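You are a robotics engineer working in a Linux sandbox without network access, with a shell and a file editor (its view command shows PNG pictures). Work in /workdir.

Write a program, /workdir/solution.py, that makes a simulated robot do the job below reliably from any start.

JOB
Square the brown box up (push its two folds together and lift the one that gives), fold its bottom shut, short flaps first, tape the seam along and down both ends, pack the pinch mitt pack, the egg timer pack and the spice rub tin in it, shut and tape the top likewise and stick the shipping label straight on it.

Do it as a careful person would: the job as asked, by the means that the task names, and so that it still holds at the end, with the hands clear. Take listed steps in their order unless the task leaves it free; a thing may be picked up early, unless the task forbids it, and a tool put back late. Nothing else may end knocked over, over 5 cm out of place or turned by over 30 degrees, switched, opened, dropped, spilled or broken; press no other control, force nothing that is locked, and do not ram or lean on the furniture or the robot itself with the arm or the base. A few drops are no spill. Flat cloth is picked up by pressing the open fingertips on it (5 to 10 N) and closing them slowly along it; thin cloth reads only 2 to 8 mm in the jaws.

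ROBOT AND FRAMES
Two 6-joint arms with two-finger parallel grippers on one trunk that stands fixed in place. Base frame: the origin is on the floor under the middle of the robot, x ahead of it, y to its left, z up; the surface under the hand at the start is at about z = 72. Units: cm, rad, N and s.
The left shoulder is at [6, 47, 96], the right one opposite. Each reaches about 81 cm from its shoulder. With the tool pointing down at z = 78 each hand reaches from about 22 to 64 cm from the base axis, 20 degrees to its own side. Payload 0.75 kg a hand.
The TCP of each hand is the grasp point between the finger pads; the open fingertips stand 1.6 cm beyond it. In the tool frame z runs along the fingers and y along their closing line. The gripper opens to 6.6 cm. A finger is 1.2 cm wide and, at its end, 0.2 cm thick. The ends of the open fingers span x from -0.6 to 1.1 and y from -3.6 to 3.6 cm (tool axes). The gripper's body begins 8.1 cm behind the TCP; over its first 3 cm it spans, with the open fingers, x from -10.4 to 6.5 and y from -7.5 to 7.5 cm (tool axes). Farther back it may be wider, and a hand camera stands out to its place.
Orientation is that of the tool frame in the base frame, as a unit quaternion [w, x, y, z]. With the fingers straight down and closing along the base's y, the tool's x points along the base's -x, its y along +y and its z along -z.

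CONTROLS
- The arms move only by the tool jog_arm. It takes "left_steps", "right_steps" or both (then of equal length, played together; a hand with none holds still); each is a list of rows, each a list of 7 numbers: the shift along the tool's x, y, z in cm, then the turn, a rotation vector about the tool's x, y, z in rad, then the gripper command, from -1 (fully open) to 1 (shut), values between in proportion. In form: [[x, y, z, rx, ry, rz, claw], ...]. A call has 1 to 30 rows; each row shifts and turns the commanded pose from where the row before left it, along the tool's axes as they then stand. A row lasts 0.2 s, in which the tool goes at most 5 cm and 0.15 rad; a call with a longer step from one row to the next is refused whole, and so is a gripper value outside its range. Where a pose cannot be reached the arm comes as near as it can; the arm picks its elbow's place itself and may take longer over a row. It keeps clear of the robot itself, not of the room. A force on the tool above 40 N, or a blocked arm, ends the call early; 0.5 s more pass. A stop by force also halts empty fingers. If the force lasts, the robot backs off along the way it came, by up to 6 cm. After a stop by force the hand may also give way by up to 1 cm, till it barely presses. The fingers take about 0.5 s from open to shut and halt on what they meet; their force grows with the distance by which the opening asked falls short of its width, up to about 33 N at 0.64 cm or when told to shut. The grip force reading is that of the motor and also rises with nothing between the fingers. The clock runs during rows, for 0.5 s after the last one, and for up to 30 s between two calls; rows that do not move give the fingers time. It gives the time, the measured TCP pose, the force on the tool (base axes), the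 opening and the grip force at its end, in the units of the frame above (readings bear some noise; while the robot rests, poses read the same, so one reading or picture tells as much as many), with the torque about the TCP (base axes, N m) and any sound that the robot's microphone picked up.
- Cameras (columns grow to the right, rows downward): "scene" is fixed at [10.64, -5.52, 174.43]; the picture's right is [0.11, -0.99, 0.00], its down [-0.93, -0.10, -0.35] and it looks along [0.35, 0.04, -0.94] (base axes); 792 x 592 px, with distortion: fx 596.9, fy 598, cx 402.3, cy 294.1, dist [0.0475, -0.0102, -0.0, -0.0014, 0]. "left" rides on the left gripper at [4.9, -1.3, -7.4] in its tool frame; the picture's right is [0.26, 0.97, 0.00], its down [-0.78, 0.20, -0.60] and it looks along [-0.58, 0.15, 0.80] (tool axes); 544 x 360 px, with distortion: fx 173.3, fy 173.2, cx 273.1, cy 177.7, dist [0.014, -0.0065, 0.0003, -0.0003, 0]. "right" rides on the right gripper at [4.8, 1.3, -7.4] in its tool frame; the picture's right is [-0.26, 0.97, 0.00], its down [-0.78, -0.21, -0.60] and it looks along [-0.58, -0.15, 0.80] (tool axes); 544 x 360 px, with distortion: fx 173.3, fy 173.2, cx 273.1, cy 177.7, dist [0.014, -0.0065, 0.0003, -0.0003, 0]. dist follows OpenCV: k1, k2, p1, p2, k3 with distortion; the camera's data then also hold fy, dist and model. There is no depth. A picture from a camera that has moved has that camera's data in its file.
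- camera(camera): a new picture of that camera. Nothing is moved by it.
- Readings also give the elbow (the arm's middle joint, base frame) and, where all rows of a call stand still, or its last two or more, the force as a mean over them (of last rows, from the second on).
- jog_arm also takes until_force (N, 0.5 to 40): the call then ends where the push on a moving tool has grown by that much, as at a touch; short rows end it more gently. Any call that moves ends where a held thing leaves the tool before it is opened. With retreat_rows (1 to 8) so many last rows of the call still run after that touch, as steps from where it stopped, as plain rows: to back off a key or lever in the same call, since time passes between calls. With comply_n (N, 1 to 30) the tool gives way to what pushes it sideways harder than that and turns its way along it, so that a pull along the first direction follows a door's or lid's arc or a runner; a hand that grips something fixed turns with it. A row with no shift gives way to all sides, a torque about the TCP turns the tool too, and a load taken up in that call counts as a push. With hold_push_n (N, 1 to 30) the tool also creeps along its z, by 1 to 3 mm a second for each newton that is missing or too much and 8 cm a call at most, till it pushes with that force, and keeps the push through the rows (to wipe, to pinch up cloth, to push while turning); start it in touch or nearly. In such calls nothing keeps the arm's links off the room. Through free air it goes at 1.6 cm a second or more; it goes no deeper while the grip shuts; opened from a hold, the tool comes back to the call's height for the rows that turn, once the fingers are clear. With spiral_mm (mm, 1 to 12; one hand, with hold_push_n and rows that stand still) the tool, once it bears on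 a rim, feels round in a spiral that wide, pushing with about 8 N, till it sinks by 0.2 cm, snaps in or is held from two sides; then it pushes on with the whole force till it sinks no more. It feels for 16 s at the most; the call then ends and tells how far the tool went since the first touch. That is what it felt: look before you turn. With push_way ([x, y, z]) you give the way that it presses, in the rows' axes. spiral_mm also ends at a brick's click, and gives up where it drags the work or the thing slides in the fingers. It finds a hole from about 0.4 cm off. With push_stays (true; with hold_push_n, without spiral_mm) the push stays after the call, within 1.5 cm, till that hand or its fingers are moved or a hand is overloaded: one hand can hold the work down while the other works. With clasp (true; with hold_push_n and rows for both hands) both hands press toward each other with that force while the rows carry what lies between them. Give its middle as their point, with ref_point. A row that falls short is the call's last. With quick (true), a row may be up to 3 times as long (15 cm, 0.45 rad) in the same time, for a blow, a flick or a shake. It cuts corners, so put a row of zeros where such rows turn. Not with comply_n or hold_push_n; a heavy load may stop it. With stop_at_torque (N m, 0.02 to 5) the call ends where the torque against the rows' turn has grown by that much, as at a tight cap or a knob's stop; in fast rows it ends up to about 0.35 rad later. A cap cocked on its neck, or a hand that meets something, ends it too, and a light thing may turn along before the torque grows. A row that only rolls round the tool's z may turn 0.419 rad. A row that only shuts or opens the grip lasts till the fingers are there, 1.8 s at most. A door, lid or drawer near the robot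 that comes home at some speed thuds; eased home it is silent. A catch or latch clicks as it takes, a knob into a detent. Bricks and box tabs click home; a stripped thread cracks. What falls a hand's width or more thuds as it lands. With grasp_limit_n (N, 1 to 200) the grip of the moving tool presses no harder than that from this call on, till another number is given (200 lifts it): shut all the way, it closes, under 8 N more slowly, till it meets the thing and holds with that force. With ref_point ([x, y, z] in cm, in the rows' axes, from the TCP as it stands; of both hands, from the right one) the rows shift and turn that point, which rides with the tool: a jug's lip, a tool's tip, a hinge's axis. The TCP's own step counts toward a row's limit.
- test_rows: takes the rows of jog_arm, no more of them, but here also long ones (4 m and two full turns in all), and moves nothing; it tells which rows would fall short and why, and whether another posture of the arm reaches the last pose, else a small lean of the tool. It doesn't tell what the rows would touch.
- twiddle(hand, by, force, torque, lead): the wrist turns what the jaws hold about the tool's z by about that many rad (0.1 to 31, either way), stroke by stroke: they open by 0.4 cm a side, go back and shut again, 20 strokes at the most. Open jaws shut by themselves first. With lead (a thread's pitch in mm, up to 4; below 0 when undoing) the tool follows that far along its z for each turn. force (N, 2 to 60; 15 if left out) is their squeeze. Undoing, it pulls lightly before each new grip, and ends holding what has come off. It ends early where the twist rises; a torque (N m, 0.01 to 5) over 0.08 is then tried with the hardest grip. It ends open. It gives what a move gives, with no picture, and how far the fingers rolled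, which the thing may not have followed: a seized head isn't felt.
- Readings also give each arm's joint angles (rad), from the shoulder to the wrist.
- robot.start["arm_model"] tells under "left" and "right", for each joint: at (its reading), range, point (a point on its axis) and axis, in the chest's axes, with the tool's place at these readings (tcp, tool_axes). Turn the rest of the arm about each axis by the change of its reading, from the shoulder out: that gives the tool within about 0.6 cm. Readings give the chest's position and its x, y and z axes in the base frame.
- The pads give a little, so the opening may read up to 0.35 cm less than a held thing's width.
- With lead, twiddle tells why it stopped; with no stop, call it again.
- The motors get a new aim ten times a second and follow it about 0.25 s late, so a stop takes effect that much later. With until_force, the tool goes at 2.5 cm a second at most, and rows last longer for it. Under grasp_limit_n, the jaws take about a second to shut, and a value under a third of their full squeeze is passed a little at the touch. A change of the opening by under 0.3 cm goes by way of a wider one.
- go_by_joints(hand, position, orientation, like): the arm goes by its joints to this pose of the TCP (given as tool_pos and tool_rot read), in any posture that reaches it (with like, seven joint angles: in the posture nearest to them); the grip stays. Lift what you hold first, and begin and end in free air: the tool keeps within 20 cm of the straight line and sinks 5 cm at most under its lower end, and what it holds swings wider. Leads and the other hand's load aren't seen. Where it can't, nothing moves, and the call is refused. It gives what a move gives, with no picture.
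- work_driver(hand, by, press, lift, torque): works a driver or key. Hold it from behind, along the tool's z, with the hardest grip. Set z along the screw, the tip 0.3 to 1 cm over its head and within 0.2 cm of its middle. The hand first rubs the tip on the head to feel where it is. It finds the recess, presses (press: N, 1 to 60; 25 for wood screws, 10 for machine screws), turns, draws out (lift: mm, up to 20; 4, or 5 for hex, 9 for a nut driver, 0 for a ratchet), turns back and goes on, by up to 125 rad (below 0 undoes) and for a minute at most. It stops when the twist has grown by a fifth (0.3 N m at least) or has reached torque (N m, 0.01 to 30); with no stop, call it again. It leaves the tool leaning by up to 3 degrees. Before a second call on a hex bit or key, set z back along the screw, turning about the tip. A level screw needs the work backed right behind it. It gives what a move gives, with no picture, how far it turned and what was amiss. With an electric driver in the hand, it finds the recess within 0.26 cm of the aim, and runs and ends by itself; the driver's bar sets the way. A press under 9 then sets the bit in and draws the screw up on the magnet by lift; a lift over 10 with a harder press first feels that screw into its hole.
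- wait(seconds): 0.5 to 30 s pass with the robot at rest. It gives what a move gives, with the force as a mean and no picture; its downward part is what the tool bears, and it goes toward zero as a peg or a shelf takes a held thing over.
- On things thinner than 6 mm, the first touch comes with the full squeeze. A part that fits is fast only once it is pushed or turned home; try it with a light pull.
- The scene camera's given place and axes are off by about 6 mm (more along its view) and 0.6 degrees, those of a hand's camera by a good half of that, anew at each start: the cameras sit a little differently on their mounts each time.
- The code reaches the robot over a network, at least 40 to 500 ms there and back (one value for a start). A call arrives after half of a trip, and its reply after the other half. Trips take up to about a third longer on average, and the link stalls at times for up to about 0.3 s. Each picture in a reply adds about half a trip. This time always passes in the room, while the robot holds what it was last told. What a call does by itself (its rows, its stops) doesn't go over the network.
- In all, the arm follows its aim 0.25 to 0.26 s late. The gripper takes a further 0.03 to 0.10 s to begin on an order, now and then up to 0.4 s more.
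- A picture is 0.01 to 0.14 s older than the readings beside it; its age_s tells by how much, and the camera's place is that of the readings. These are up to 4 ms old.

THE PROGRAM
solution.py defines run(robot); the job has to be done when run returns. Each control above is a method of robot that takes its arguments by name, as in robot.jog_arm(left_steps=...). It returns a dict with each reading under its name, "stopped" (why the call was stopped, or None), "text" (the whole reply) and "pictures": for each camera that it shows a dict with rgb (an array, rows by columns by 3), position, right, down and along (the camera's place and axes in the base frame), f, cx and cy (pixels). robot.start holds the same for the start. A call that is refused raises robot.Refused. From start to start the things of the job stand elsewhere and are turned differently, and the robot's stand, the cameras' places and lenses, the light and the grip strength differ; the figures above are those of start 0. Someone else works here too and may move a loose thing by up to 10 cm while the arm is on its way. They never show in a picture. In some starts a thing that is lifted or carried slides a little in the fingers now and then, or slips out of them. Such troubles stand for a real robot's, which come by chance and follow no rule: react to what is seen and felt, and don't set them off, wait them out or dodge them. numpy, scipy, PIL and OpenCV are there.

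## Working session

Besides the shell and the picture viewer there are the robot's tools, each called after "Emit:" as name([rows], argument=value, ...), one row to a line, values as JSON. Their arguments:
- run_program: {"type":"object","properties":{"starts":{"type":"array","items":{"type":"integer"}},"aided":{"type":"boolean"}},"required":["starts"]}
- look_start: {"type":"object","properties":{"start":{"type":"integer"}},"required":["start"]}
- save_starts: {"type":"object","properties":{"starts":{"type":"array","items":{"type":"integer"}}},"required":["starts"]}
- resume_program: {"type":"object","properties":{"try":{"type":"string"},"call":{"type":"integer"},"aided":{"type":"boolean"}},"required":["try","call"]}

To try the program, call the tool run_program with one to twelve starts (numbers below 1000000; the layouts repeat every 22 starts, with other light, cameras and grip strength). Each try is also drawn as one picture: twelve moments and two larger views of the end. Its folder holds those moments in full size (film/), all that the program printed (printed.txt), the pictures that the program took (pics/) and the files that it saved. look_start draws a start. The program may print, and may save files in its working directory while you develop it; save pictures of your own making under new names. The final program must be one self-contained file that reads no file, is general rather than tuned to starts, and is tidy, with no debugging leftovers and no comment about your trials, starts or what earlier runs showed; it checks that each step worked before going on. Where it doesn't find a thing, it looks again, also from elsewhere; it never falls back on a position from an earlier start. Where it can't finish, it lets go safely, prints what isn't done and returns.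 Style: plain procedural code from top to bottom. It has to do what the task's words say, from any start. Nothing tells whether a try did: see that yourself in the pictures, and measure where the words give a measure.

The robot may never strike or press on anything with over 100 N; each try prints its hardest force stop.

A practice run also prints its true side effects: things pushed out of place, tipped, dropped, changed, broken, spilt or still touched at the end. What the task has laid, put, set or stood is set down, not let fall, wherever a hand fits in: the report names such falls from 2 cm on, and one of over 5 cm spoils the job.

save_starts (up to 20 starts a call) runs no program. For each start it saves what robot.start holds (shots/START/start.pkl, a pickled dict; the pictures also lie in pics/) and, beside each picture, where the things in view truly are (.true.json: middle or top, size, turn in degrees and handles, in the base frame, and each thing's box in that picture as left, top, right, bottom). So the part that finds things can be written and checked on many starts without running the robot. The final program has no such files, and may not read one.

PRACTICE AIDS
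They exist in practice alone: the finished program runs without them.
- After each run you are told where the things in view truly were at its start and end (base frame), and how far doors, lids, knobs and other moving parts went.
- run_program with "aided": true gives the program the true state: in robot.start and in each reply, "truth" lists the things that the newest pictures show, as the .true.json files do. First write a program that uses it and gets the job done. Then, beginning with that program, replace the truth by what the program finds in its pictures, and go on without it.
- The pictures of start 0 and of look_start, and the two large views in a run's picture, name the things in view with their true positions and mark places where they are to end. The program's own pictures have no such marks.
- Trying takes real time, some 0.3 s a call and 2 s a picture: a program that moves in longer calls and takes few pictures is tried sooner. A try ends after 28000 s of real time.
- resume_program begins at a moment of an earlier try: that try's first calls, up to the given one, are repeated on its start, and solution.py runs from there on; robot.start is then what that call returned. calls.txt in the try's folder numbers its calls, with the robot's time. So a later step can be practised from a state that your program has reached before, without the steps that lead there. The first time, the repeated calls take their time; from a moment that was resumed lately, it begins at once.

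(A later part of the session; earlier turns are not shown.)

```bash
cd /workdir && cat src/10_geo.py src/20_move.py src/25_plan.py
```

```text
import itertools

import cv2
import numpy as np
from scipy.optimize import least_squares
from scipy.spatial.transform import Rotation

HANDS = ('left', 'right')
TABLE = 72.0
UP = np.array([0.0, 0.0, 1.0])
S = {}  # the robot, its last readings, where each hand is aimed, and what has been measured


class Trouble(Exception):
    """A step that could not be done."""


# ---------------------------------------------------------------- geometry

def V(*values):
    return np.array(values, float)


def unit(v):
    v = np.asarray(v, float)
    return v / np.linalg.norm(v)


def cosd(degrees):
    return np.cos(np.radians(degrees))


def sind(degrees):
    return np.sin(np.radians(degrees))


def wrap(angle):
    return (angle + np.pi) % (2 * np.pi) - np.pi


def rot(vector):
    return cv2.Rodrigues(np.asarray(vector, float))[0]


def rotvec(R):
    return Rotation.from_matrix(R).as_rotvec()


def turn(axis, degrees):
    return rot(unit(axis) * np.radians(degrees))


def rz(a):
    c, s = np.cos(a), np.sin(a)
    return np.array([[c, -s, 0], [s, c, 0], [0, 0, 1]])


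def ry(a):
    c, s = np.cos(a), np.sin(a)
    return np.array([[c, 0, s], [0, 1, 0], [-s, 0, c]])


def frame(z, y):
    """Tool axes with the fingers along z, closing as nearly as can be along y."""
    z = unit(z)
    y = unit(y - z * np.dot(y, z))
    return np.column_stack([np.cross(y, z), y, z])


def leaning(toward, degrees):
    """The direction straight down, tilted toward a level direction."""
    return -UP * cosd(degrees) + unit(toward) * sind(degrees)


def at_tip(point, R, y=0.0):
    """The tool pose that puts the fingertips (or the one at this tool y) at a point."""
    return point - R @ V(0.25, y, 1.6), R


def shifted(tool, by):
    return tool[0] + by, tool[1]


# ---------------------------------------------------------------- arm kinematics

SIDE = {'left': -1.0, 'right': 1.0}
UPPER, FORE, HAND, CRANK = 30.59, 30.0, 19.97, 0.1974
Q_LOW = V(-3.0, -1.75, 0.15, -3.0, -1.78, -3.0)
Q_HIGH = V(3.0, 1.18, 3.0, 3.0, 2.14, 3.0)
STIFFNESS = V(60, 280, 320, 80, 300, 9)  # N m per rad


def shoulder(hand):
    return V(6, -47 * SIDE[hand], 96)


def arm_points(hand, q):
    """Elbow, wrist, TCP and tool axes at these joint angles."""
    s = SIDE[hand]
    waist = rz(s * q[0])
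    elbow = shoulder(hand) + waist @ ry(q[1] + CRANK)[:, 2] * UPPER
    forearm = waist @ ry(q[1] + q[2])
    wrist = elbow + forearm[:, 2] * FORE
    R = forearm @ rz(s * q[3]) @ ry(q[4]) @ rz(s * q[5])
    return elbow, wrist, wrist + R[:, 2] * HAND, R


def forward(hand, q):
    return arm_points(hand, q)[2:]


def postures(hand, p, R):
    """Both elbow-up sets of joint angles for a tool pose; none if it is out of reach."""
    s = SIDE[hand]
    w = p - R[:, 2] * HAND - shoulder(hand)
    d = np.linalg.norm(w)
    if not 5 < d < UPPER + FORE - 0.02:
        return []
    heading, lean = np.arctan2(w[1], w[0]), np.arctan2(np.hypot(w[0], w[1]), w[2])
    a = np.arccos((UPPER ** 2 + d * d - FORE ** 2) / (2 * UPPER * d))
    b = np.arccos((FORE ** 2 + d * d - UPPER ** 2) / (2 * FORE * d))
    M = (rz(heading) @ ry(lean + b)).T @ R
    bend = np.arccos(np.clip(M[2, 2], -1, 1))
    u, v = np.arctan2(M[1, 2], M[0, 2]), np.arctan2(M[2, 1], -M[2, 0])
    return [V(s * heading, lean - a - CRANK, a + b + CRANK, s * wrap(u + flip), sign * bend, s * wrap(v + flip))
            for flip, sign in ((0, 1), (np.pi, -1))]


def nearest_posture(hand, p, R, near):
    found = [near + wrap(q - near) for q in postures(hand, p, R)]
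    return min(found, key=lambda q: np.abs(q - near).sum()) if found else None


def allowed(q, margin=0.0):
    return q is not None and bool((q > Q_LOW + margin).all() and (q < Q_HIGH - margin).all())


def true_pose(hand, q, error=None):
    """Where the tool really is at these joint readings. The error: joint offsets, shift, turn, camera mount."""
    error = S['error'][hand] if error is None else error
    p, R = forward(hand, q + error[:6])
    return p + error[6:9], rot(error[9:12]) @ R


def joints_for(hand, tool, near=None):
    """The joint readings that really put the tool at a pose: those next to near, or else all allowed ones."""
    error = S['error'][hand]
    p, R = tool[0] - error[6:9], rot(-error[9:12]) @ tool[1]
    if near is None:
        return [q - error[:6] for q in postures(hand, p, R) if allowed(q - error[:6])]
    q = nearest_posture(hand, p, R, near + error[:6])
    return None if q is None else q - error[:6]


# ---------------------------------------------------------------- motion

def begin(robot):
    S.update(robot=robot, reading=robot.start, grip={}, aim={}, sent={}, held={}, weight={},
             drift={hand: np.zeros(6) for hand in HANDS}, bias={hand: np.zeros(6) for hand in HANDS},
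             error={'left': np.zeros(18), 'right': np.zeros(18), 'scene': np.zeros(6)},
             room={'table': [block((60, 0, TABLE - 10), (200, 300, 20))], 'bench': [block((0, 0, 73), (39, 130, 21))],
                   'leaflet': [block((76, -20, 85), (30, 70, 28))]})
    for hand in HANDS:
        take_stock(hand)
        S['grip'][hand] = 6.6


def read_pose(hand):
    w, x, y, z = S['reading'][hand + '_tool_rot']
    return V(*S['reading'][hand + '_tool_pos']), Rotation.from_quat([x, y, z, w]).as_matrix()


def joints(hand):
    """The measured joint angles, refined by the finer reading of the tool's pose."""
    q = np.delete(S['reading'][hand + '_joint angles'], 2)
    fine = nearest_posture(hand, *read_pose(hand), q)
    return fine if fine is not None and np.abs(fine - q).max() < 0.03 else q


def pose(hand):
    return true_pose(hand, joints(hand))


def aim(hand):
    return true_pose(hand, S['aim'][hand])


def tip(hand, y=0.0):
    p, R = pose(hand)
    return p + R @ V(0.25, y, 1.6)


def gap(hand):
    return S['reading'][hand + '_finger_gap']


def force(hand):
    return V(*S['reading'].get(hand + '_mean force', S['reading'][hand + '_ft_force']))


def between(a, b, share):
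    return a[0] + (b[0] - a[0]) * share, a[1] @ rot(rotvec(a[1].T @ b[1]) * share)


def follow(hand, tools, q):
    """Joint angles along a run of tool poses, or None where the arm cannot keep to it."""
    path = []
    for tool in tools:
        new = joints_for(hand, tool, q)
        if not allowed(new) or np.abs(new - q).max() > 0.9:
            return None
        path.append(new)
        q = new
    return path


def straight(start, ways, step, twist):
    """Rows along straight lines through each hand's waypoints; the hands pass their waypoints together."""
    rows, last = {hand: [] for hand in ways}, dict(start)
    for i in range(max(len(way) for way in ways.values())):
        goal = {hand: way[min(i, len(way) - 1)] for hand, way in ways.items()}
        n = max(max(np.linalg.norm(goal[h][0] - last[h][0]) / step,
                    np.linalg.norm(rotvec(last[h][1].T @ goal[h][1])) / twist) for h in ways)
        n = max(1, int(np.ceil(n - 1e-6)))
        for hand in ways:
            rows[hand] += [between(last[hand], goal[hand], k / n) for k in range(1, n + 1)]
        last = goal
    return rows


def give(hand, q, point, push):
    """How far the joints give way when a point (in tool axes) pushes with this force."""
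    def place(q):
        p, R = forward(hand, q)
        return p + R @ point

    return V(*[(place(q + 1e-3 * e) - place(q)) @ push for e in np.eye(6)]) * 10 / STIFFNESS


def pressing(hand, tool, point, push):
    """The pose to aim at so that the tool rests at a pose while a point of it pushes with this force."""
    q = joints_for(hand, tool, S['aim'][hand])
    if q is None:
        raise Trouble('a place is out of the %s hand\'s reach' % hand)
    return true_pose(hand, q + give(hand, q, tool[1].T @ (point - tool[0]), push))


def order_for(hand, q, drift):
    """The pose to command so that the soft joints come to rest at q, against their weight and friction."""
    def energy(q):
        elbow, wrist, p = arm_points(hand, q)[:3]
        return (0.43 * elbow[2] + 0.24 * wrist[2] + 0.26 * p[2]) / 30

    sag = V(0, 1, 0.88, 1, 1, 0) * V(*[energy(q) - energy(q + 1e-3 * e) for e in np.eye(6)]) / 1e-3
    friction = V(0.1, 0.14 + 0.62 * abs(sag[1]), 0.38, 0.15, 0.16, 0.12)
    load = give(hand, q, *S['weight'][hand]) if hand in S['weight'] else 0
    return forward(hand, q + S['bias'][hand] + load + np.radians(friction * drift - sag))


def take_stock(hand, push=np.zeros(3)):
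    """Takes the hand to be aimed where it is, while its fingertips push with this force."""
    S['aim'][hand], S['bias'][hand] = joints(hand), give(hand, joints(hand), V(0, 0, 1.6), push)
    S['sent'][hand] = order_for(hand, S['aim'][hand], S['drift'][hand])


def orders_along(hand, path):
    """The poses to command along a joint path, and the way that each joint last moved."""
    orders, last, drift = [], S['aim'][hand], S['drift'][hand]
    for q in path:
        drift = np.clip(drift + (q - last) / 0.002, -1, 1)
        orders.append((order_for(hand, q, drift), drift))
        last = q
    return orders


def play(paths, rest=1, **options):
    """Runs joint paths as rows of jog_arm. Returns why it stopped early, or None."""
    count = max(len(path) for path in paths.values()) + rest
    paths = {hand: list(path) + [path[-1]] * (count - len(path)) for hand, path in paths.items()}
    orders = {hand: orders_along(hand, path) for hand, path in paths.items()}
    plan, last = [], S['sent']
    for i in range(count):
        goal = {hand: orders[hand][i][0] for hand in paths}
        parts = straight(last, {hand: [goal[hand]] for hand in paths}, 4.95, 0.149)
        plan += [(i, dict(zip(parts, part))) for part in zip(*parts.values())]
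        last = goal
    size = int(np.ceil(len(plan) / np.ceil(len(plan) / 30)))
    for first in range(0, len(plan), size):
        part, rows = plan[first:first + size], {}
        lines = {hand: [S['sent'][hand]] + [goal[hand] for _, goal in part] for hand in paths}
        for hand, line in lines.items():
            claw = float(np.clip(1 - S['grip'][hand] / 3.3, -1, 1))
            rows[hand + '_steps'] = [[*map(float, R0.T @ (p - p0)), *map(float, rotvec(R0.T @ R)), claw]
                                     for (p0, R0), (p, R) in zip(line, line[1:])]
        S['reading'] = S['robot'].jog_arm(**rows, **options)
        stopped = S['reading']['stopped']
        if 'out of reach' in S['reading']['text']:
            stopped = stopped or 'fell short'
        for hand, line in lines.items():
            if stopped:
                S['drift'][hand] = np.zeros(6)
                take_stock(hand)
            else:
                S['sent'][hand], S['drift'][hand] = line[-1], orders[hand][part[-1][0]][1]
                S['aim'][hand] = nearest_posture(hand, *forward(hand, paths[hand][part[-1][0]]), joints(hand))
        if stopped:
            return stopped
    return None


def move(left=None, right=None, step=3.0, twist=0.12, grips=None, rest=1, **options):
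    """Moves one hand or both along straight lines to a tool pose, or through a list of them."""
    S['grip'].update(grips or {})
    ways = {hand: way if isinstance(way, list) else [way]
            for hand, way in (('left', left), ('right', right)) if way is not None}
    for hand in grips or {}:
        ways.setdefault(hand, [aim(hand)])
    rows = straight({hand: aim(hand) for hand in ways}, ways, step, twist)
    paths = {hand: follow(hand, rows[hand], S['aim'][hand]) for hand in ways}
    for hand in ways:
        if paths[hand] is None:
            raise Trouble('the %s hand cannot follow its way' % hand)
    return play(paths, rest, **options)


def set_grip(hand, opening, rest=3, **options):
    S['grip'][hand] = opening
    return play({hand: [S['aim'][hand]]}, rest, **options)


def joint_line(hand, start, goal):
    """Evenly spaced joint angles from start to goal, no row longer than jog_arm takes."""
    fine = [forward(hand, start + (goal - start) * k / 12) for k in range(13)]
    need = max(max(np.linalg.norm(b[0] - a[0]) / 4.2, np.linalg.norm(rotvec(a[1].T @ b[1])) / 0.135)
               for a, b in zip(fine, fine[1:]))
    n = int(max(12 * need, np.abs(goal - start).max() / 0.2)) + 1
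    return [start + (goal - start) * k / n for k in range(1, n + 1)]


def run_joints(hand, path):
    """Runs one hand's joint path; a stretch where the wrist is nearly straight is left to go_by_joints."""
    bends = np.abs([q[4] for q in path])
    straight_wrist = np.flatnonzero(bends < 0.3)
    if not len(straight_wrist):
        return play({hand: path})
    first = straight_wrist[0]
    last = min([i for i in range(first, len(path)) if bends[i] >= 0.3] + [len(path) - 1])
    stopped = play({hand: path[:first] or [S['aim'][hand]]}, rest=0)
    if stopped:
        return stopped
    (p, R), drift = orders_along(hand, path[first:last + 1])[-1]
    S['reading'] = S['robot'].go_by_joints(hand=hand, position=p.tolist(), like=np.insert(path[last], 2, 0).tolist(),
                                           orientation=np.roll(Rotation.from_matrix(R).as_quat(), 1).tolist())
    S['aim'][hand], S['sent'][hand], S['drift'][hand] = path[last], (p, R), drift
    if S['reading']['stopped']:
        take_stock(hand)
        return S['reading']['stopped']
    return run_joints(hand, path[last + 1:]) if path[last + 1:] else None


def settle(*hands, within=0.2, tries=2):
    """Takes up what is left of the lag of hands that touch nothing."""
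    goals = {hand: aim(hand) for hand in hands}
    for _ in range(tries):
        off = [hand for hand, (p, R) in goals.items()
               if np.linalg.norm(p - pose(hand)[0]) > within or np.linalg.norm(rotvec(R @ pose(hand)[1].T)) > 0.015]
        for hand in off:
            take_stock(hand)
        if not off or move(**{hand: goals[hand] for hand in off}, step=1.5):
            return


def bear_up(*hands, gain=0.8, reach=3.3):
    """Commands each hand farther on by what its load has held it back, up to a reach that limits the force."""
    for hand in hands:
        q = S['aim'][hand]
        bias = S['bias'][hand] + gain * (q - joints(hand))
        arm = np.linalg.norm((aim(hand)[0] - shoulder(hand))[:2])
        most = V(reach / arm, 0.0, 0.0, 0.02, 0.0, 0.02)
        S['bias'][hand] = np.clip(bias, -most, most)


def relax(*hands):
    for hand in hands:
        S['bias'][hand] = np.zeros(6)


def touch(hand, by, newtons=6.0, step=0.4):
    """Shifts a hand slowly until it meets something. Tells whether it did."""
    return move(**{hand: shifted(aim(hand), by)}, step=step, until_force=newtons) is not None


# ---------------------------------------------------------------- keeping clear of things

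def hand_points(hand, opening):
    """Points on the outside of the gripper, in tool axes."""
    half = opening / 2
    one_side = [(x + (x_base - x) * t, half + thick * t, 1.6 - 7.1 * t) for t in (0, 0.25, 0.5, 0.75, 1)
                for x, x_base in ((-0.35, -2.3), (0.85, 3.3)) for thick in (0, 2.2)]
    one_side += [(-2, 7.5, -8.1), (2, 7.5, -8.1), (-2, 7.5, -11), (2, 7.5, -11), (-2, 3.7, -8.1), (2, 3.7, -8.1),
                (4.5, 3, -10.5), (-10.4, 2.2, -11.8), (-8.5, 2.2, -10), (-6, 2.2, -12), (-7.5, 2.2, -15.5),
                (3, 3, -15), (-3, 3, -15), (3, 3.5, -21), (-3, 3.5, -21)]
    lens = [(x, SIDE[hand] * y, z) for x, y, z in ((6.5, 1.3, -8), (5, 1.3, -6.9), (5.5, 2.6, -8), (5.5, 0, -8))]
    return np.vstack([one_side, V(*one_side) * V(1, -1, 1), lens])


def arm_cloud(hand, q, opening=None):
    """Points on the gripper, on what it holds and under the forearm."""
    elbow, wrist = arm_points(hand, q)[:2]
    p, R = true_pose(hand, q)
    points = hand_points(hand, S['grip'][hand] if opening is None else opening)
    points = np.vstack([points, S['held'].get(hand, np.zeros((0, 3)))])
    return np.vstack([points @ R.T + p, [elbow + (wrist - elbow) * t - 3.5 * UP for t in (0.3, 0.55, 0.8)]])


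def block(middle, size, R=np.eye(3)):
    return V(*middle), R, V(*size) / 2


def clearance(points, blocks):
    """The least distance of any point from any block; below zero where one is inside."""
    least = np.inf
    for middle, R, half in blocks:
        d = np.abs((points - middle) @ R) - half
        least = min(least, (np.linalg.norm(np.maximum(d, 0), axis=1) + np.minimum(d.max(1), 0)).min())
    return least


def room(without=()):
    return [one for name, blocks in S['room'].items() if name not in without for one in blocks]


def other_arm(hand):
    """Blocks around the other hand and its forearm."""
    other = HANDS[hand == 'left']
    elbow, wrist, p, R = arm_points(other, S['aim'][other])
    blocks = [block(p + R @ V(0.3, 0, -3), (5, S['grip'][other] + 4, 9), R), block(p + R @ V(1.5, 0, -9.5), (9, 15, 4), R),
              block(p + R @ V(-3.5, 0, -13), (14, 6, 6), R), block(p + R @ V(0, 0, -19), (7, 7, 8), R),
              block((elbow + wrist) / 2, (7, 7, 30), frame(wrist - elbow, np.cross(UP, wrist - elbow)))]
    if other in S['held']:
        low, high = S['held'][other].min(0), S['held'][other].max(0)
        blocks.append(block(p + R @ (low + high) / 2, high - low, R))
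    return blocks


def path_clearance(hand, path, blocks):
    return clearance(np.vstack([arm_cloud(hand, q) for q in path]), blocks)


def pointing(hand, p, target, roll=0.0):
    """Joint angles that put the tool at p, pointing at a target, with this angle of the last joint."""
    z = unit(target - p)
    for q in sorted(postures(hand, p, frame(z, V(0.3, 1, 0.1))), key=lambda q: abs(q[3])):
        q[5] = roll
        if allowed(q, 0.1):
            return q
    return None


def raised(hand, q, by):
    p, R = true_pose(hand, q)
    back = unit((shoulder(hand) - p) * V(1, 1, 0))
    for draw in (0, 0.5, 1):
        up = joints_for(hand, (p + (UP + draw * back) * by, R), q)
        if allowed(up):
            return up
    return q


def ease(hand, way, blocks=(), opening=None):
    """How easily an arm follows a list of tool poses (below 0: not at all), and from which joint angles."""
    rows = [way[0]] + straight({hand: way[0]}, {hand: way}, 3.0, 0.12)[hand]
    best = (-np.inf, None)
    for q in joints_for(hand, way[0]):
        path = follow(hand, rows, q)
        if path is not None:
            path = np.array(path)
            spare = np.minimum(path - Q_LOW, Q_HIGH - path).min(0)
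            score = min(1, np.abs(path[:, 4]).min() / 0.45, spare.min() / 0.2, (path[:, 2].min() - CRANK) / 0.4)
            if blocks:
                score = min(score, clearance(np.vstack([arm_cloud(hand, q, opening) for q in path]), blocks) / 2)
            best = max(best, (score - 0.02 * np.abs(path[:, 3]).mean(), q), key=lambda entry: entry[0])
    return best


def best_option(hand, way_for, options, without=(), opening=None):
    """The ease of the option whose way the arm follows best, that option, and the joint angles to begin from."""
    best, blocks = (0, None, None), room(without)
    for option in options:
        score, q = ease(hand, way_for(option), blocks, opening)
        if score > best[0] + (0.05 if best[2] is not None else 0):
            best = score, option, q
        if score > 0.9:
            break
    return best


def choose(hand, *plan):
    score, option, q = best_option(hand, *plan)
    note('   choose', hand, (round(score, 2), option))
    if q is None:
        raise Trouble('the %s hand has no way to do the next step' % hand)
    return option, q


def both(way):
    """The arguments of move for a function that gives each hand's way."""
    return {hand: way(hand) for hand in HANDS}


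def from_above(tool, height=9):
    return [shifted(tool, UP * height), tool]


def travel(hand, goal, opening=None, without=(), margin=2.5):
    """Takes a hand through free air to a tool pose or to joint angles, by the joints and clear of things."""
    if opening is not None:
        S['grip'][hand] = opening
    start, blocks = S['aim'][hand], room(without) + other_arm(hand)
    goals = joints_for(hand, goal) if isinstance(goal, tuple) else [goal] * (goal is not None)
    if not goals:
        raise Trouble('a place is out of the %s hand\'s reach' % hand)
    end = min(goals, key=lambda q: np.abs(q - start).sum() + abs(q[3]))
    need = min(margin, path_clearance(hand, [start], blocks) - 0.3, path_clearance(hand, [end], blocks) - 0.3)
    routes = [[]] + [[raised(hand, start, by), raised(hand, end, by)] for by in (5, 10, 18)]
    for x, y, z in ((32, 22, 106), (30, 36, 108)):
        p = V(x, -y * SIDE[hand], z)
        via = pointing(hand, p, p - UP, (start[5] + end[5]) / 2)
        routes += [[via], [raised(hand, start, 10), via, raised(hand, end, 10)]]
    best = (-np.inf, None)
    for route in routes:
        stops = [start] + route + [end]
        path = [q for a, b in zip(stops, stops[1:]) for q in joint_line(hand, a, b)]
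        best = max(best, (path_clearance(hand, path, blocks), path), key=lambda entry: entry[0])
        if best[0] >= need:
            break
    if best[0] < min(need, 0.5) - 0.7:
        raise Trouble('the %s hand finds no free way' % hand)
    if run_joints(hand, best[1]) and run_joints(hand, joint_line(hand, S['aim'][hand], end)):
        raise Trouble('the %s hand was stopped on its way' % hand)


def park(hand):
    p = V(30, -34 * SIDE[hand], 104)
    travel(hand, pointing(hand, p, p - UP))
```

```bash
cd /workdir && cat src/30_see.py src/35_things.py src/37_boxsee.py
```

```text
# ---------------------------------------------------------------- cameras

FINGER_PARTS = (((0.1, 0, 1.7), (1.5, 0.3, 1.7), (3.0, 0, -4.3), (2.9, 1.6, -4.3), (-1.4, 0, -5.5), (-0.5, 0, -6.6)),
                ((3.6, 0, -5.0), (3.3, 2.2, -4.5), (3.4, 2.4, -6.0), (3.0, 0, -6.7), (-0.5, 0, -6.7), (2.8, 2.0, -6.9)))


def project(cam, points):
    d = np.asarray(points, float) - cam['position']
    z = np.maximum(d @ cam['along'], 0.05)
    x, y = np.clip(d @ cam['right'] / z, -6, 6), np.clip(d @ cam['down'] / z, -6, 6)
    k1, k2, p1, p2 = cam['dist'][:4]
    r2 = np.minimum(x * x + y * y, 3.8)
    radial = 1 + k1 * r2 + k2 * r2 * r2
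    return np.stack([cam['cx'] + cam['f'] * (x * radial + 2 * p1 * x * y + p2 * (r2 + 2 * x * x)),
                     cam['cy'] + cam['fy'] * (y * radial + p1 * (r2 + 2 * y * y) + 2 * p2 * x * y)], -1)


def rays(cam, pixels):
    K = np.array([[cam['f'], 0, cam['cx']], [0, cam['fy'], cam['cy']], [0, 0, 1.0]])
    flat = cv2.undistortPoints(np.asarray(pixels, float).reshape(-1, 1, 2), K, V(*cam['dist'])).reshape(-1, 2)
    return flat[:, :1] * cam['right'] + flat[:, 1:] * cam['down'] + cam['along']


def on_plane(cam, pixels, point, normal=UP):
    d = rays(cam, pixels)
    return cam['position'] + d * ((point - cam['position']) @ normal / (d @ normal))[:, None]


def sample(image, pixels):
    pixels = np.asarray(pixels, np.float32)
    if pixels.ndim == 2:
        return sample(image, pixels[None])[0]
    return cv2.remap(image, pixels[..., 0], pixels[..., 1], cv2.INTER_LINEAR)


def nudged(cam, by):
    """The camera shifted by by[:3] and turned by by[3:] about its pivot (for a hand, the TCP)."""
    R = rot(by[3:6])
    return dict(cam, position=cam['pivot'] + by[:3] + R @ (cam['position'] - cam['pivot']),
                right=R @ cam['right'], down=R @ cam['down'], along=R @ cam['along'])


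def hand_error(hand, q, error):
    """The shift and turn from a hand camera's given pose to its real one."""
    (p0, R0), (p, R) = forward(hand, q), true_pose(hand, q, error)
    return np.r_[p + R @ error[12:15] - p0, rotvec(R @ rot(error[15:18]) @ R0.T)]


def arm_balls(hand):
    """Middles and radii of balls that cover an arm."""
    elbow, wrist, p, R = arm_points(hand, joints(hand))
    links = ((shoulder(hand), elbow, 4.5), (elbow, wrist, 3.8), (wrist, p - R[:, 2] * 12, 3.8),
             (p + R @ V(0, -6, -9.5), p + R @ V(0, 6, -9.5), 3.2), (p + R @ V(5, 0, -9), p + R @ V(-8, 0, -12.5), 3.6))
    balls = [(a + (b - a) * t, radius) for a, b, radius in links for t in np.linspace(0, 1, 9)]
    return balls + [(p + R @ V(0.3, side * (gap(hand) / 2 + t), 1 - 8 * t), 0.9 + 2 * t)
                    for side in (-1, 1) for t in np.linspace(0, 1, 8)]


def prepared(name, picture):
    """A picture with its colour planes, what the arms leave free of it, and its corrected camera."""
    cam = {key: picture[key] for key in ('rgb', 'position', 'right', 'down', 'along', 'f', 'fy', 'cx', 'cy', 'dist')}
    cam['soft'] = cv2.GaussianBlur(picture['rgb'].astype(np.float32), (0, 0), 0.7)
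    cam['hsv'] = cv2.cvtColor(cam['soft'] / 255, cv2.COLOR_RGB2HSV)
    free = np.ones(cam['rgb'].shape[:2], np.uint8)
    for middle, radius in [ball for hand in HANDS if hand != name for ball in arm_balls(hand)]:
        depth = (middle - cam['position']) @ cam['along']
        if depth > radius:
            cv2.circle(free, project(cam, middle).astype(int).tolist(), int(cam['f'] * radius / depth), 0, -1)
    if name == 'scene':
        cam['pivot'], correction = cam['position'], S['error']['scene']
    else:
        p, R = read_pose(name)
        for side in (-1, 1):
            for part in FINGER_PARTS:
                corners = (V(*part) + V(0, gap(name) / 2, 0)) * V(1, side, 1) @ R.T + p
                cv2.fillConvexPoly(free, cv2.convexHull(project(cam, corners).astype(np.int32)), 0)
        cam.update(pivot=p, joints=joints(name))
        correction = hand_error(name, cam['joints'], S['error'][name])
    cam['free'] = cv2.erode(free, np.ones((7, 7), np.uint8), borderValue=0).astype(np.float32)
    return dict(nudged(cam, correction), name=name, given=cam, pivot=cam['pivot'] + correction[:3])


def look(name):
    return prepared(name, S['robot'].camera(camera=name)['pictures'][name])


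def watch(hand, target, distance=24, heading=None):
    """Takes a hand to where its camera sees a point well, if it can from this heading (degrees), and takes a picture."""
    if heading is None:
        heading = np.degrees(np.arctan2(*(shoulder(hand) - target)[1::-1]))

    def way(style):
        swing, rise, side = style
        back = rz(np.radians(heading + swing))[:, 0]
        z = leaning(-back, 90 - rise)
        return [(target - z * distance, frame(z, side * np.cross(UP, back)) @ ry(0.27))]

    styles = list(itertools.product((0, 25, -25, 50, -50, 90, -90, 180), (50, 65, 80, 35), (1, -1)))
    travel(hand, best_option(hand, way, styles, (), 6.6)[2], 6.6)
    return look(hand)


def coloured(hues, pale, dark=0.08):
    """A function that tells for each pixel how well it has a hue in this range and is neither paler nor darker."""
    def tone(cam):
        h, s, v = np.moveaxis(cam['hsv'], -1, 0)
        return ((h - hues[0]) % 360 <= (hues[1] - hues[0]) % 360) * np.clip((s - pale) / 0.1, 0, 1) * (v > dark)
    return tone


def bright(cam):
    return np.clip(np.log(cam['hsv'][..., 2] + 0.02) / 1.6 + 1, 0, 1)


def dim(cam):
    return 1 - bright(cam)


RED, BLUE, GREEN = coloured((340, 19), 0.18), coloured((185, 230), 0.16), coloured((65, 160), 0.14)
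CARD, LIT_CARD, ORANGE = coloured((20, 52), 0.19, 0.16), coloured((20, 52), 0.19, 0.45), coloured((20, 45), 0.5, 0.2)


def edge_points(edges, spacing=0.6):
    """Points along edges (start, end, further directions), with each one's tangent and those directions."""
    rows = []
    for a, b, *directions in edges:
        a, b = V(*a), V(*b)
        n = max(1, round(np.linalg.norm(b - a) / spacing))
        rows += [(a + (b - a) * t, unit(b - a), *directions) for t in (np.arange(n) + 0.5) / n]
    return np.array(rows).transpose(1, 0, 2)


def rectangle(x0, x1, y0, y1):
    return V((x0, y0, 0), (x1, y0, 0), (x1, y1, 0), (x0, y1, 0))


def circle(middle, radius):
    return V(*[(middle[0] + radius * cosd(a), middle[1] + radius * sind(a), 0) for a in range(0, 360, 15)])


def prism(ring, low, high, spacing=0.6):
    """An upright convex solid: its edge points with the normals of the faces that meet there, and its planes."""
    following = np.roll(ring, -1, 0)
    sides = [unit(np.cross(b - a, UP)) for a, b in zip(ring, following)]
    edges = []
    for i, (a, b) in enumerate(zip(ring, following)):
        edges += [(a + UP * low, b + UP * low, sides[i], -UP), (a + UP * high, b + UP * high, sides[i], UP),
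                  (a + UP * low, a + UP * high, sides[i - 1], sides[i])]
    return edge_points(edges, spacing), V(*sides, UP, -UP), np.r_[(sides * ring).sum(1), high, -low]


def cuboid(size, spacing=0.6):
    return prism(rectangle(-size[0] / 2, size[0] / 2, -size[1] / 2, size[1] / 2), 0, size[2], spacing)


def sideways(cam, points, tangents, outward):
    """Unit steps outward from an edge, square to the line of sight."""
    step = np.cross(points - cam['position'], tangents)
    return step * (np.sign((step * outward).sum(1)) / (np.linalg.norm(step, axis=1) + 1e-9))[:, None]


def pierced(part, origin, ways, farthest):
    """Which of the rays from an origin meet a placed solid within so many times their length."""
    (_, normals, levels), R, at = part
    normals = normals @ np.linalg.inv(R)
    speed = ways @ normals.T + 1e-12
    meets = (levels - normals @ (origin - at)) / speed
    enters, leaves = np.where(speed < 0, meets, 0).max(1), np.where(speed > 0, meets, np.inf).min(1)
    return enters < np.minimum(leaves, farthest)


def outline(parts, screens=()):
    """The shape of placed solids (solid, axes, place) of one colour: their joint outline, where no screen hides it."""
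    points = np.vstack([solid[0][0] @ R.T + at for solid, R, at in parts])
    tangents, first, second = np.concatenate([solid[0][1:] @ R.T for solid, R, _ in parts], 1)

    def seen_by(cam):
        view = points - cam['position']
        seen = (first * view).sum(1) * (second * view).sum(1) < 0
        beside = view + 0.4 * sideways(cam, points, tangents, first + second)
        for part in parts:
            seen &= ~pierced(part, cam['position'], beside, np.inf)
        for part in screens:
            seen &= ~pierced(part, cam['position'], view, 0.99)
        return seen

    return points, tangents, first + second, seen_by


def rim(solid, R, at):
    """The shape of those top edges of a placed solid whose side faces a camera sees."""
    points, tangents, sides, _ = solid[0][:, solid[0][3, :, 2] == 1] @ R.T
    points = points + at
    return points, tangents, R[:, 2] - sides, lambda cam: (sides * (points - cam['position'])).sum(1) < -2


def joined(*shapes):
    return (*[np.vstack(group) for group in list(zip(*shapes))[:3]], lambda cam: np.hstack([shape[3](cam) for shape in shapes]))


def drawn(edges, R, at):
    """The shape of placed edges that are never hidden."""
    points, tangents, outward = edges @ R.T
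    return points + at, tangents, outward, lambda cam: np.ones(len(points), bool)


def ring_edges(ring):
    return [(a, b, unit(np.cross(b - a, UP))) for a, b in zip(ring, np.roll(ring, -1, 0))]


def search(cams, shape, tone, start, span, turns, step=1.0):
    """Tries a shape at places (x, y, heading, ...) round a start. Returns the one where a tone differs most across its edges."""
    xs, ys = (np.arange(-np.ceil(half / step), np.ceil(half / step) + 1) * step for half in np.broadcast_to(span, 2))
    shifts = V(*[(x, y, 0) for x in xs for y in ys])
    images = [np.dstack([tone(cam), cam['free']]).astype(np.float32) for cam in cams]
    best = (-np.inf, None)
    for by in turns:
        numbers = start + np.eye(len(start))[2] * by
        points, tangents, outward, seen_by = shape(numbers)
        score = -1e-4 * np.linalg.norm(shifts, axis=1)
        for cam, image in zip(cams, images):
            use = np.flatnonzero(seen_by(cam) & ((points - cam['position']) @ cam['along'] > 2))
            use = use[::max(1, round(len(use) / 50))]
            if len(use):
                out = sideways(cam, points[use], tangents[use], outward[use]) * step * 0.8
                inner, outer = (sample(image, project(cam, shifts[:, None] + points[use] + side)) for side in (-out, out))
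                score = score + ((inner[..., 0] - outer[..., 0]) * inner[..., 1] * outer[..., 1]).mean(1)
        numbers[:2] += shifts[score.argmax(), :2]
        best = max(best, (score.max(), numbers), key=lambda entry: entry[0])
    return best[1]


def contrast(cams, shape, tone, step=0.6):
    """How much more of a tone there is inside a shape's edges than outside, where they show; 0 if too little shows."""
    points, tangents, outward, seen_by = shape
    total = weight = 0.0
    for cam in cams:
        image, out = np.dstack([tone(cam), cam['free']]).astype(np.float32), sideways(cam, points, tangents, outward) * step
        inner, outer = (sample(image, project(cam, points + side)) for side in (-out, out))
        shows = inner[:, 1] * outer[:, 1] / max(1, seen_by(cam).sum()) * seen_by(cam)
        total, weight = total + shows @ (inner[:, 0] - outer[:, 0]), weight + shows.sum()
    return total / max(weight, 0.4)


def find_edges(cam, points, tangents, outward, reach, inside, free):
    """Beside each projected point, the nearest strong edge that has the right colour on its inner side."""
    centre = project(cam, points)
    along = project(cam, points + 0.1 * tangents) - centre
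    normal = np.stack([along[:, 1], -along[:, 0]], 1) / (np.linalg.norm(along, axis=1)[:, None] + 1e-9)
    normal *= np.sign(((project(cam, points + 0.1 * outward) - centre) * normal).sum(1) + 1e-9)[:, None]
    offsets = np.linspace(-reach, reach, int(min(8 * reach, 80)) + 1)
    line = centre[:, None] + offsets[None, :, None] * normal[:, None]
    step = 0.7 * normal[:, None]
    strength = np.linalg.norm(sample(cam['soft'], line + step) - sample(cam['soft'], line - step), axis=2)
    score = np.minimum(strength, 54 + 0.1 * strength) * np.exp(-0.5 * (offsets / reach) ** 2)
    score *= sample(inside, line - 2.5 * normal[:, None]) * sample(free, line)
    best = score.argmax(1)
    return line[np.arange(len(best)), best], normal, score.max(1) > 12, sample(free, centre) > 0.5


def fit_edges(cams, shape, start, spread, inside, reaches, slack=(0.25, 0.006)):
    """Fits a shape's numbers, and a small error of each camera, to the edges in the pictures.

    shape(numbers) gives edge points, tangents and outward directions, and a function that tells which of
    them a camera can see. Returns the numbers, the cameras' errors, the count and the share of the
    visible points that lie on an edge, and the information matrix.
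    """
    n = len(start)
    x0 = np.r_[start, np.zeros(6 * len(cams))]
    weight = 1 / np.r_[spread, np.tile(np.repeat(slack, 3), len(cams))]
    masks, x = [(inside(cam).astype(np.float32), cam['free']) for cam in cams], x0.copy()

    def posed(x):
        return [nudged(cam, x[n + 6 * i:n + 6 * i + 6]) for i, cam in enumerate(cams)]

    for reach in reaches:
        points, tangents, outward, seen_by = shape(x[:n])
        found, visible = [], 0
        for cam, mask in zip(posed(x), masks):
            target, normal, good, free = find_edges(cam, points, tangents, outward, reach, *mask)
            seen = seen_by(cam) & ((points - cam['position']) @ cam['along'] > 2)
            found.append((good & seen, target[good & seen], normal[good & seen]))
            visible += (seen & free).sum()

        def misses(x):
            points = shape(x[:n])[0]
            return np.concatenate([((project(cam, points[use]) - target) * normal).sum(1)
                                   for cam, (use, target, normal) in zip(posed(x), found)])

        scale = max(0.5, reach / 4)
        miss = misses(x)
        J = np.column_stack([(misses(x + 1e-4 * e) - miss) / 1e-4 for e in np.eye(len(x))])
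        dx = np.zeros(len(x))
        for _ in range(8):
            w = 1 / (1 + ((miss + J @ dx) / scale) ** 2) / (2 * scale) ** 2
            information = J.T @ (J * w[:, None]) + np.diag(weight ** 2)
            dx = -np.linalg.solve(information, J.T @ (w * miss) + weight ** 2 * (x - x0))
        x = x + dx
    hits = int((np.abs(misses(x)) < 1.0).sum())
    return x[:n], x[n:].reshape(-1, 6), hits, hits / max(visible, 1), information




# ---------------------------------------------------------------- finding things
# A place is x, y and a heading; that of a thing to pack also has the height of its foot.

SIZES = {'spice rub tin': V(5.6, 5.6, 4.0), 'egg timer pack': V(7.5, 5.0, 3.6), 'pinch mitt pack': V(10.5, 5.2, 4.0)}
TONES = {'spice rub tin': GREEN, 'egg timer pack': BLUE, 'pinch mitt pack': RED}
SOLIDS = {name: prism(circle((0, 0), 2.7), 0, 2.7) if 'tin' in name else cuboid(size, 0.4) for name, size in SIZES.items()}
TIN_TOP, TIN_LID = edge_points(ring_edges(circle((0, 0), 2.55)), 0.3), prism(circle((0, 0), 2.65), 2.75, 4)
TRAY, LABEL_HEIGHT = V(17, 29, 0.8), 7.55
TRAY_SOLID, FEEDER_SOLID = cuboid(TRAY, 1), prism(rectangle(-2.3, 8.4, -5.9, 5.9), 0, 7.4)
LABEL_EDGES = edge_points(ring_edges(rectangle(-5.7, 5.7, -3.8, 3.8)), 0.4)
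# The leaflet's board leans back; its drawings are (across, up, half width, half height).
LEAFLET_LEAN = 62
DRAWINGS = edge_points([edge for x, y, a, b in ((-15, 22.3, 2.8, 2), (-5, 23, 3, 3), (5, 23, 2.7, 3), (15, 23.3, 3.2, 2.8),
                                                (-15, 14, 3.6, 3), (-5, 14.3, 4.4, 2.7), (5, 13.3, 3.8, 2.4),
                                                (-10, 5.2, 4.7, 2.9), (10, 4.8, 5, 3.5))
                        for edge in ring_edges(rectangle(x - a, x + a, y - b, y + b))], 4)
# The gun's axes: u from the handle to the head, v to the left and w up, as it lies on the table.
ROLLER, ROLL, GUN_HEIGHT = V(14.15, -5.05, 0), V(3.6, 0.8, 0), 2.9
HANDLE, HUB = prism(rectangle(-15.3, -3.2, -2.8, -0.6), -1.5, 1.5, 0.4), prism(circle(ROLL, 3.8), 2.5, 2.55)
TAPE_ROLL = prism(circle(ROLL, 5.5), -2.3, 2.5)


def standing(place, height=0.0):
    """The axes and the foot of something at a place, so high above the table."""
    return rz(place[2]), V(place[0], place[1], TABLE + height)


def thing_shape(name, creases=True):
    def shape(place):
        R, at = standing(place, place[3] - TABLE)
        tin = 'tin' in name
        return joined(outline([(SOLIDS[name], R, at)], [(TIN_LID, R, at)] * tin),
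                      *[rim(SOLIDS[name], R, at)] * creases, *[drawn(TIN_TOP, R, at + UP * 4)] * tin)
    return shape


def tray_shape(place):
    return outline([(TRAY_SOLID, *standing(place))])


def label_shape(place):
    return drawn(LABEL_EDGES, *standing(place, LABEL_HEIGHT))


def feeder_shape(place):
    """The dark feeder round the label at this place."""
    R, at = standing(place)
    backed = LABEL_EDGES[:, LABEL_EDGES[0, :, 0] > -2] * V(1, 1, -1)[:, None, None]
    return joined(outline([(FEEDER_SOLID, R, at)]), drawn(backed, R, at + UP * LABEL_HEIGHT))


def leaflet_axes(place):
    return rz(place[2]) @ turn((1, 0, 0), LEAFLET_LEAN)


def leaflet_shape(place):
    return drawn(DRAWINGS, leaflet_axes(place), standing(place)[1])


def gun_shape(place):
    stand = standing(place, GUN_HEIGHT)
    return outline([(HANDLE, *stand), (HUB, *stand)], [(TAPE_ROLL, *stand)])


def turns(most, step):
    """Turns in radians of up to so many degrees either way."""
    return np.radians(np.arange(-most, most + 0.1, step))


def refined(cams, shape, tone, start, spread=(1, 1, 0.1), around=0.0):
    """Fits a shape from a start and from places around it. Returns the best numbers and how well they match, 0 to 1."""
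    starts = [start] + [start + np.eye(len(start))[i] * by for i in (0, 1) for by in (-around, around) if around]
    fits = [fit_edges(cams, shape, one, spread, lambda cam: 0.3 + 0.7 * tone(cam), (6, 4, 3, 2, 2)) for one in starts]
    numbers, _, hits, share, _ = max(fits, key=lambda fit: fit[2])
    return numbers, share * min(1, hits / 40)


def find_thing(cams, near, span, name):
    plain, is_round = thing_shape(name, False), 'tin' in name
    place = search(cams, plain, TONES[name], near, span, turns(0 if is_round else 80, 20), 1.4)
    place = search(cams, plain, TONES[name], place, 2, turns(0 if is_round else 15, 5), 0.5)
    place, match = refined(cams, thing_shape(name), TONES[name], place, (1, 1, 0.1, 0.1), 0.8)
    told(name, place, match, contrast(cams, plain(place), TONES[name]))
    return place if match > 0.45 and contrast(cams, plain(place), TONES[name]) > 0.25 else None


def find_tray(cams, near, span):
    place, match = refined(cams, tray_shape, dim, search(cams, tray_shape, dim, near, span, turns(87, 6)))
    told('tray', place, match, contrast(cams, tray_shape(place), dim, 1))
    return place if match > 0.45 and contrast(cams, tray_shape(place), dim, 1) > 0.08 else None


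def find_label(cams, near, span):
    place = search(cams, feeder_shape, dim, near, span, turns(54, 9), 1.2)
    place, match = refined(cams, label_shape, bright, search(cams, label_shape, bright, place, 1.5, turns(9, 3), 0.4), around=0.6)
    told('label', place, match, contrast(cams, label_shape(place), bright))
    return place if match > 0.55 and contrast(cams, label_shape(place), bright) > 0.15 else None


def find_gun(cams, near, span):
    place, match = refined(cams, gun_shape, RED, search(cams, gun_shape, RED, near, span, turns(60, 6)))
    told('gun', place, match, contrast(cams, gun_shape(place), RED))
    return place if match > 0.45 and contrast(cams, gun_shape(place), RED) > 0.45 else None


def find_leaflet(cams, near, span):
    place = search(cams, leaflet_shape, dim, near, span, turns(28, 4), 1.5)
    place = search(cams, leaflet_shape, dim, place, 2, turns(4, 1), 0.8)
    told('leaflet', place, 0, contrast(cams, leaflet_shape(place), dim))
    return place if contrast(cams, leaflet_shape(place), dim) > 0.09 else None


def look_for(what, hand, find, near, span, *more, distance=22):
    """Finds a thing with a hand's camera; if it is not where expected, with the scene camera's help or from elsewhere."""
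    for shift in (0, 0, 12, -12):
        target = V(near[0], near[1] + shift, TABLE + 3)
        place = find([watch(hand, target, distance + abs(shift) / 2)], near, np.add(span, abs(shift)), *more)
        if place is not None:
            return place
        hint = find([look('scene')], near, np.add(span, 15), *more)
        near, distance = near if hint is None else hint, distance + 2
    raise Trouble('the %s is not to be seen' % what)


def note_thing(name, place):
    S[name] = place
    S['room'][name] = [block((place[0], place[1], place[3] + SIZES[name][2] / 2), SIZES[name], rz(place[2]))]


def note_gun(place):
    S['gun'] = place
    G, middle = standing(place, GUN_HEIGHT)
    S['room']['gun'] = [block(middle + G @ ROLL, (11, 4.6, 5.8), G @ rz(angle)) for angle in np.radians((0, 45, 90, 135))]
    S['room']['gun'] += [block(middle + G @ V(-8.5, -1.7, -0.7), (13.6, 2.4, 4.4), G), block(middle + G @ V(11, -3, 0), (9, 6.6, 5.8), G)]


def note_label(place):
    S['label'] = place
    R, at = standing(place, 3.75)
    S['room']['feeder'] = [block(at + R[:, 0] * 3, (10.8, 11.8, 7.5), R)]
    S['room']['label'] = [block(at + UP * 3.8, (11.4, 7.6, 0.2), R)]


# ---------------------------------------------------------------- finding the opened box
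# Its numbers: its place, its skew, and how far the two short and the two long flaps of its open end are folded.

LONG, WIDE, HIGH, FLAP = 12.4, 8.4, 5.05, 8.2  # half the outer length, width and wall height; a flap's length
WALLS = prism(V((12, -8.4, 0), (12.4, -8, 0), (12.4, 8, 0), (12, 8.4, 0), (-12, 8.4, 0), (-12.4, 8, 0), (-12.4, -8, 0),
                (-12, -8.4, 0)), -HIGH, HIGH, 0.9)
SHORT_FLAP, LONG_FLAP = (prism(rectangle(0, 0.4, -half, half), 0, 8.1, 0.9) for half in (7.7, 11.7))
HINGES = ((SHORT_FLAP, np.pi, 12, 4.68), (SHORT_FLAP, 0, 12, 4.68), (LONG_FLAP, np.pi / 2, 8, HIGH), (LONG_FLAP, -np.pi / 2, 8, HIGH))
# How the box is turned, how high its middle is, and how far the flaps of its other end are folded.
STANCES = {'on its side': (turn((1, 0, 0), 90), WIDE, 0), 'upside down': (np.eye(3), HIGH + 8.1, 0),
           'on its end': (turn((0, 1, 0), -90), LONG, 90), 'upright': (np.eye(3), HIGH + 0.4, 90)}


def box_axes(place):
    """The box's middle on the table, its long axis and its cross axis."""
    along = rz(place[2])[:, 0]
    return V(place[0], place[1], TABLE), along, np.cross(UP, along)


def box_parts(numbers, stance):
    """The walls and the flaps as placed solids."""
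    turned, height, shut = STANCES[stance]
    skew = V((1, np.sin(numbers[3]), 0), (0, np.cos(numbers[3]), 0), (0, 0, 1))
    R, at = rz(numbers[2]) @ turned @ skew, V(numbers[0], numbers[1], TABLE + height)
    if stance == 'on its side':
        at += R[:, 1] * 8 - UP * 8
    parts = [(WALLS, R, at)]
    for end, angles in ((R, numbers[4:8]), (R * V(1, 1, -1), np.radians([shut] * 4))):
        for (flap, heading, out, up), angle in zip(HINGES, angles):
            parts.append((flap, end @ rz(heading) @ ry(-angle), at + end @ rz(heading) @ V(out, 0, up)))
    return parts


def box_shape(stance):
    return lambda numbers: outline(box_parts(numbers, stance))


def box_numbers(place, short=0, long=0, skew=0):
    return np.r_[place[:3], np.radians([skew, short, short, long, long])]


def note_box(numbers, stance):
    S['box'], S['stance'] = numbers, stance
    R, at = standing(numbers)
    points = (outline(box_parts(numbers, stance))[0] - at) @ R
    S['room']['box'] = [block(at + R @ (points.min(0) + points.max(0)) / 2, np.ptp(points, axis=0), R)]


def fit_box(cams, numbers, stance, most=24):
    shape = box_shape(stance)
    numbers = search(cams, shape, CARD, numbers, 12, turns(most, 4), 1.2)
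    numbers, match = refined(cams, shape, CARD, numbers, (1, 1, 0.1, 0.06, 0.1, 0.1, 0.1, 0.1))
    return match * (0.5 + 0.5 * contrast(cams, shape(numbers), CARD, 1)), numbers, stance


def find_box(*guesses):
    """Looks at the box with all cameras and notes it. Tells which of the guesses (numbers, stance) is right."""
    note_box(*guesses[0])
    for distance, heading, most in ((27, 105, 24), (33, 130, 48)):
        middle = S['room']['box'][0][0]
        cams = [watch(hand, middle, distance, -heading * SIDE[hand]) for hand in HANDS] + [look('scene')]
        fits = [fit_box(cams, *guess, most) for guess in guesses]
        best = int(np.argmax([fit[0] for fit in fits]))
        told('box', fits[best][1], *[fit[0] for fit in fits])
        if fits[best][0] > 0.5:
            note_box(*fits[best][1:])
            S['pictures'] = cams
            return best
    raise Trouble('the box is not to be seen as it should stand')


def check_unmoved(shape, numbers):
    """With the hands about to touch the box, makes sure that it is still where it was seen."""
    cams = [look(name) for name in (*HANDS, 'scene')]
    now = search(cams, shape, CARD, numbers, 11, turns(24, 6), 1.2)
    before, after = (contrast(cams, shape(one), CARD, 1) for one in (numbers, now))
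    note('     unmoved', round(before, 2), round(after, 2), (now - numbers)[:3])
    if np.linalg.norm((now - numbers)[:3] * V(1, 1, 12)) > 1.6 and after > before + 0.2:
        raise Trouble('the box has been moved')
```

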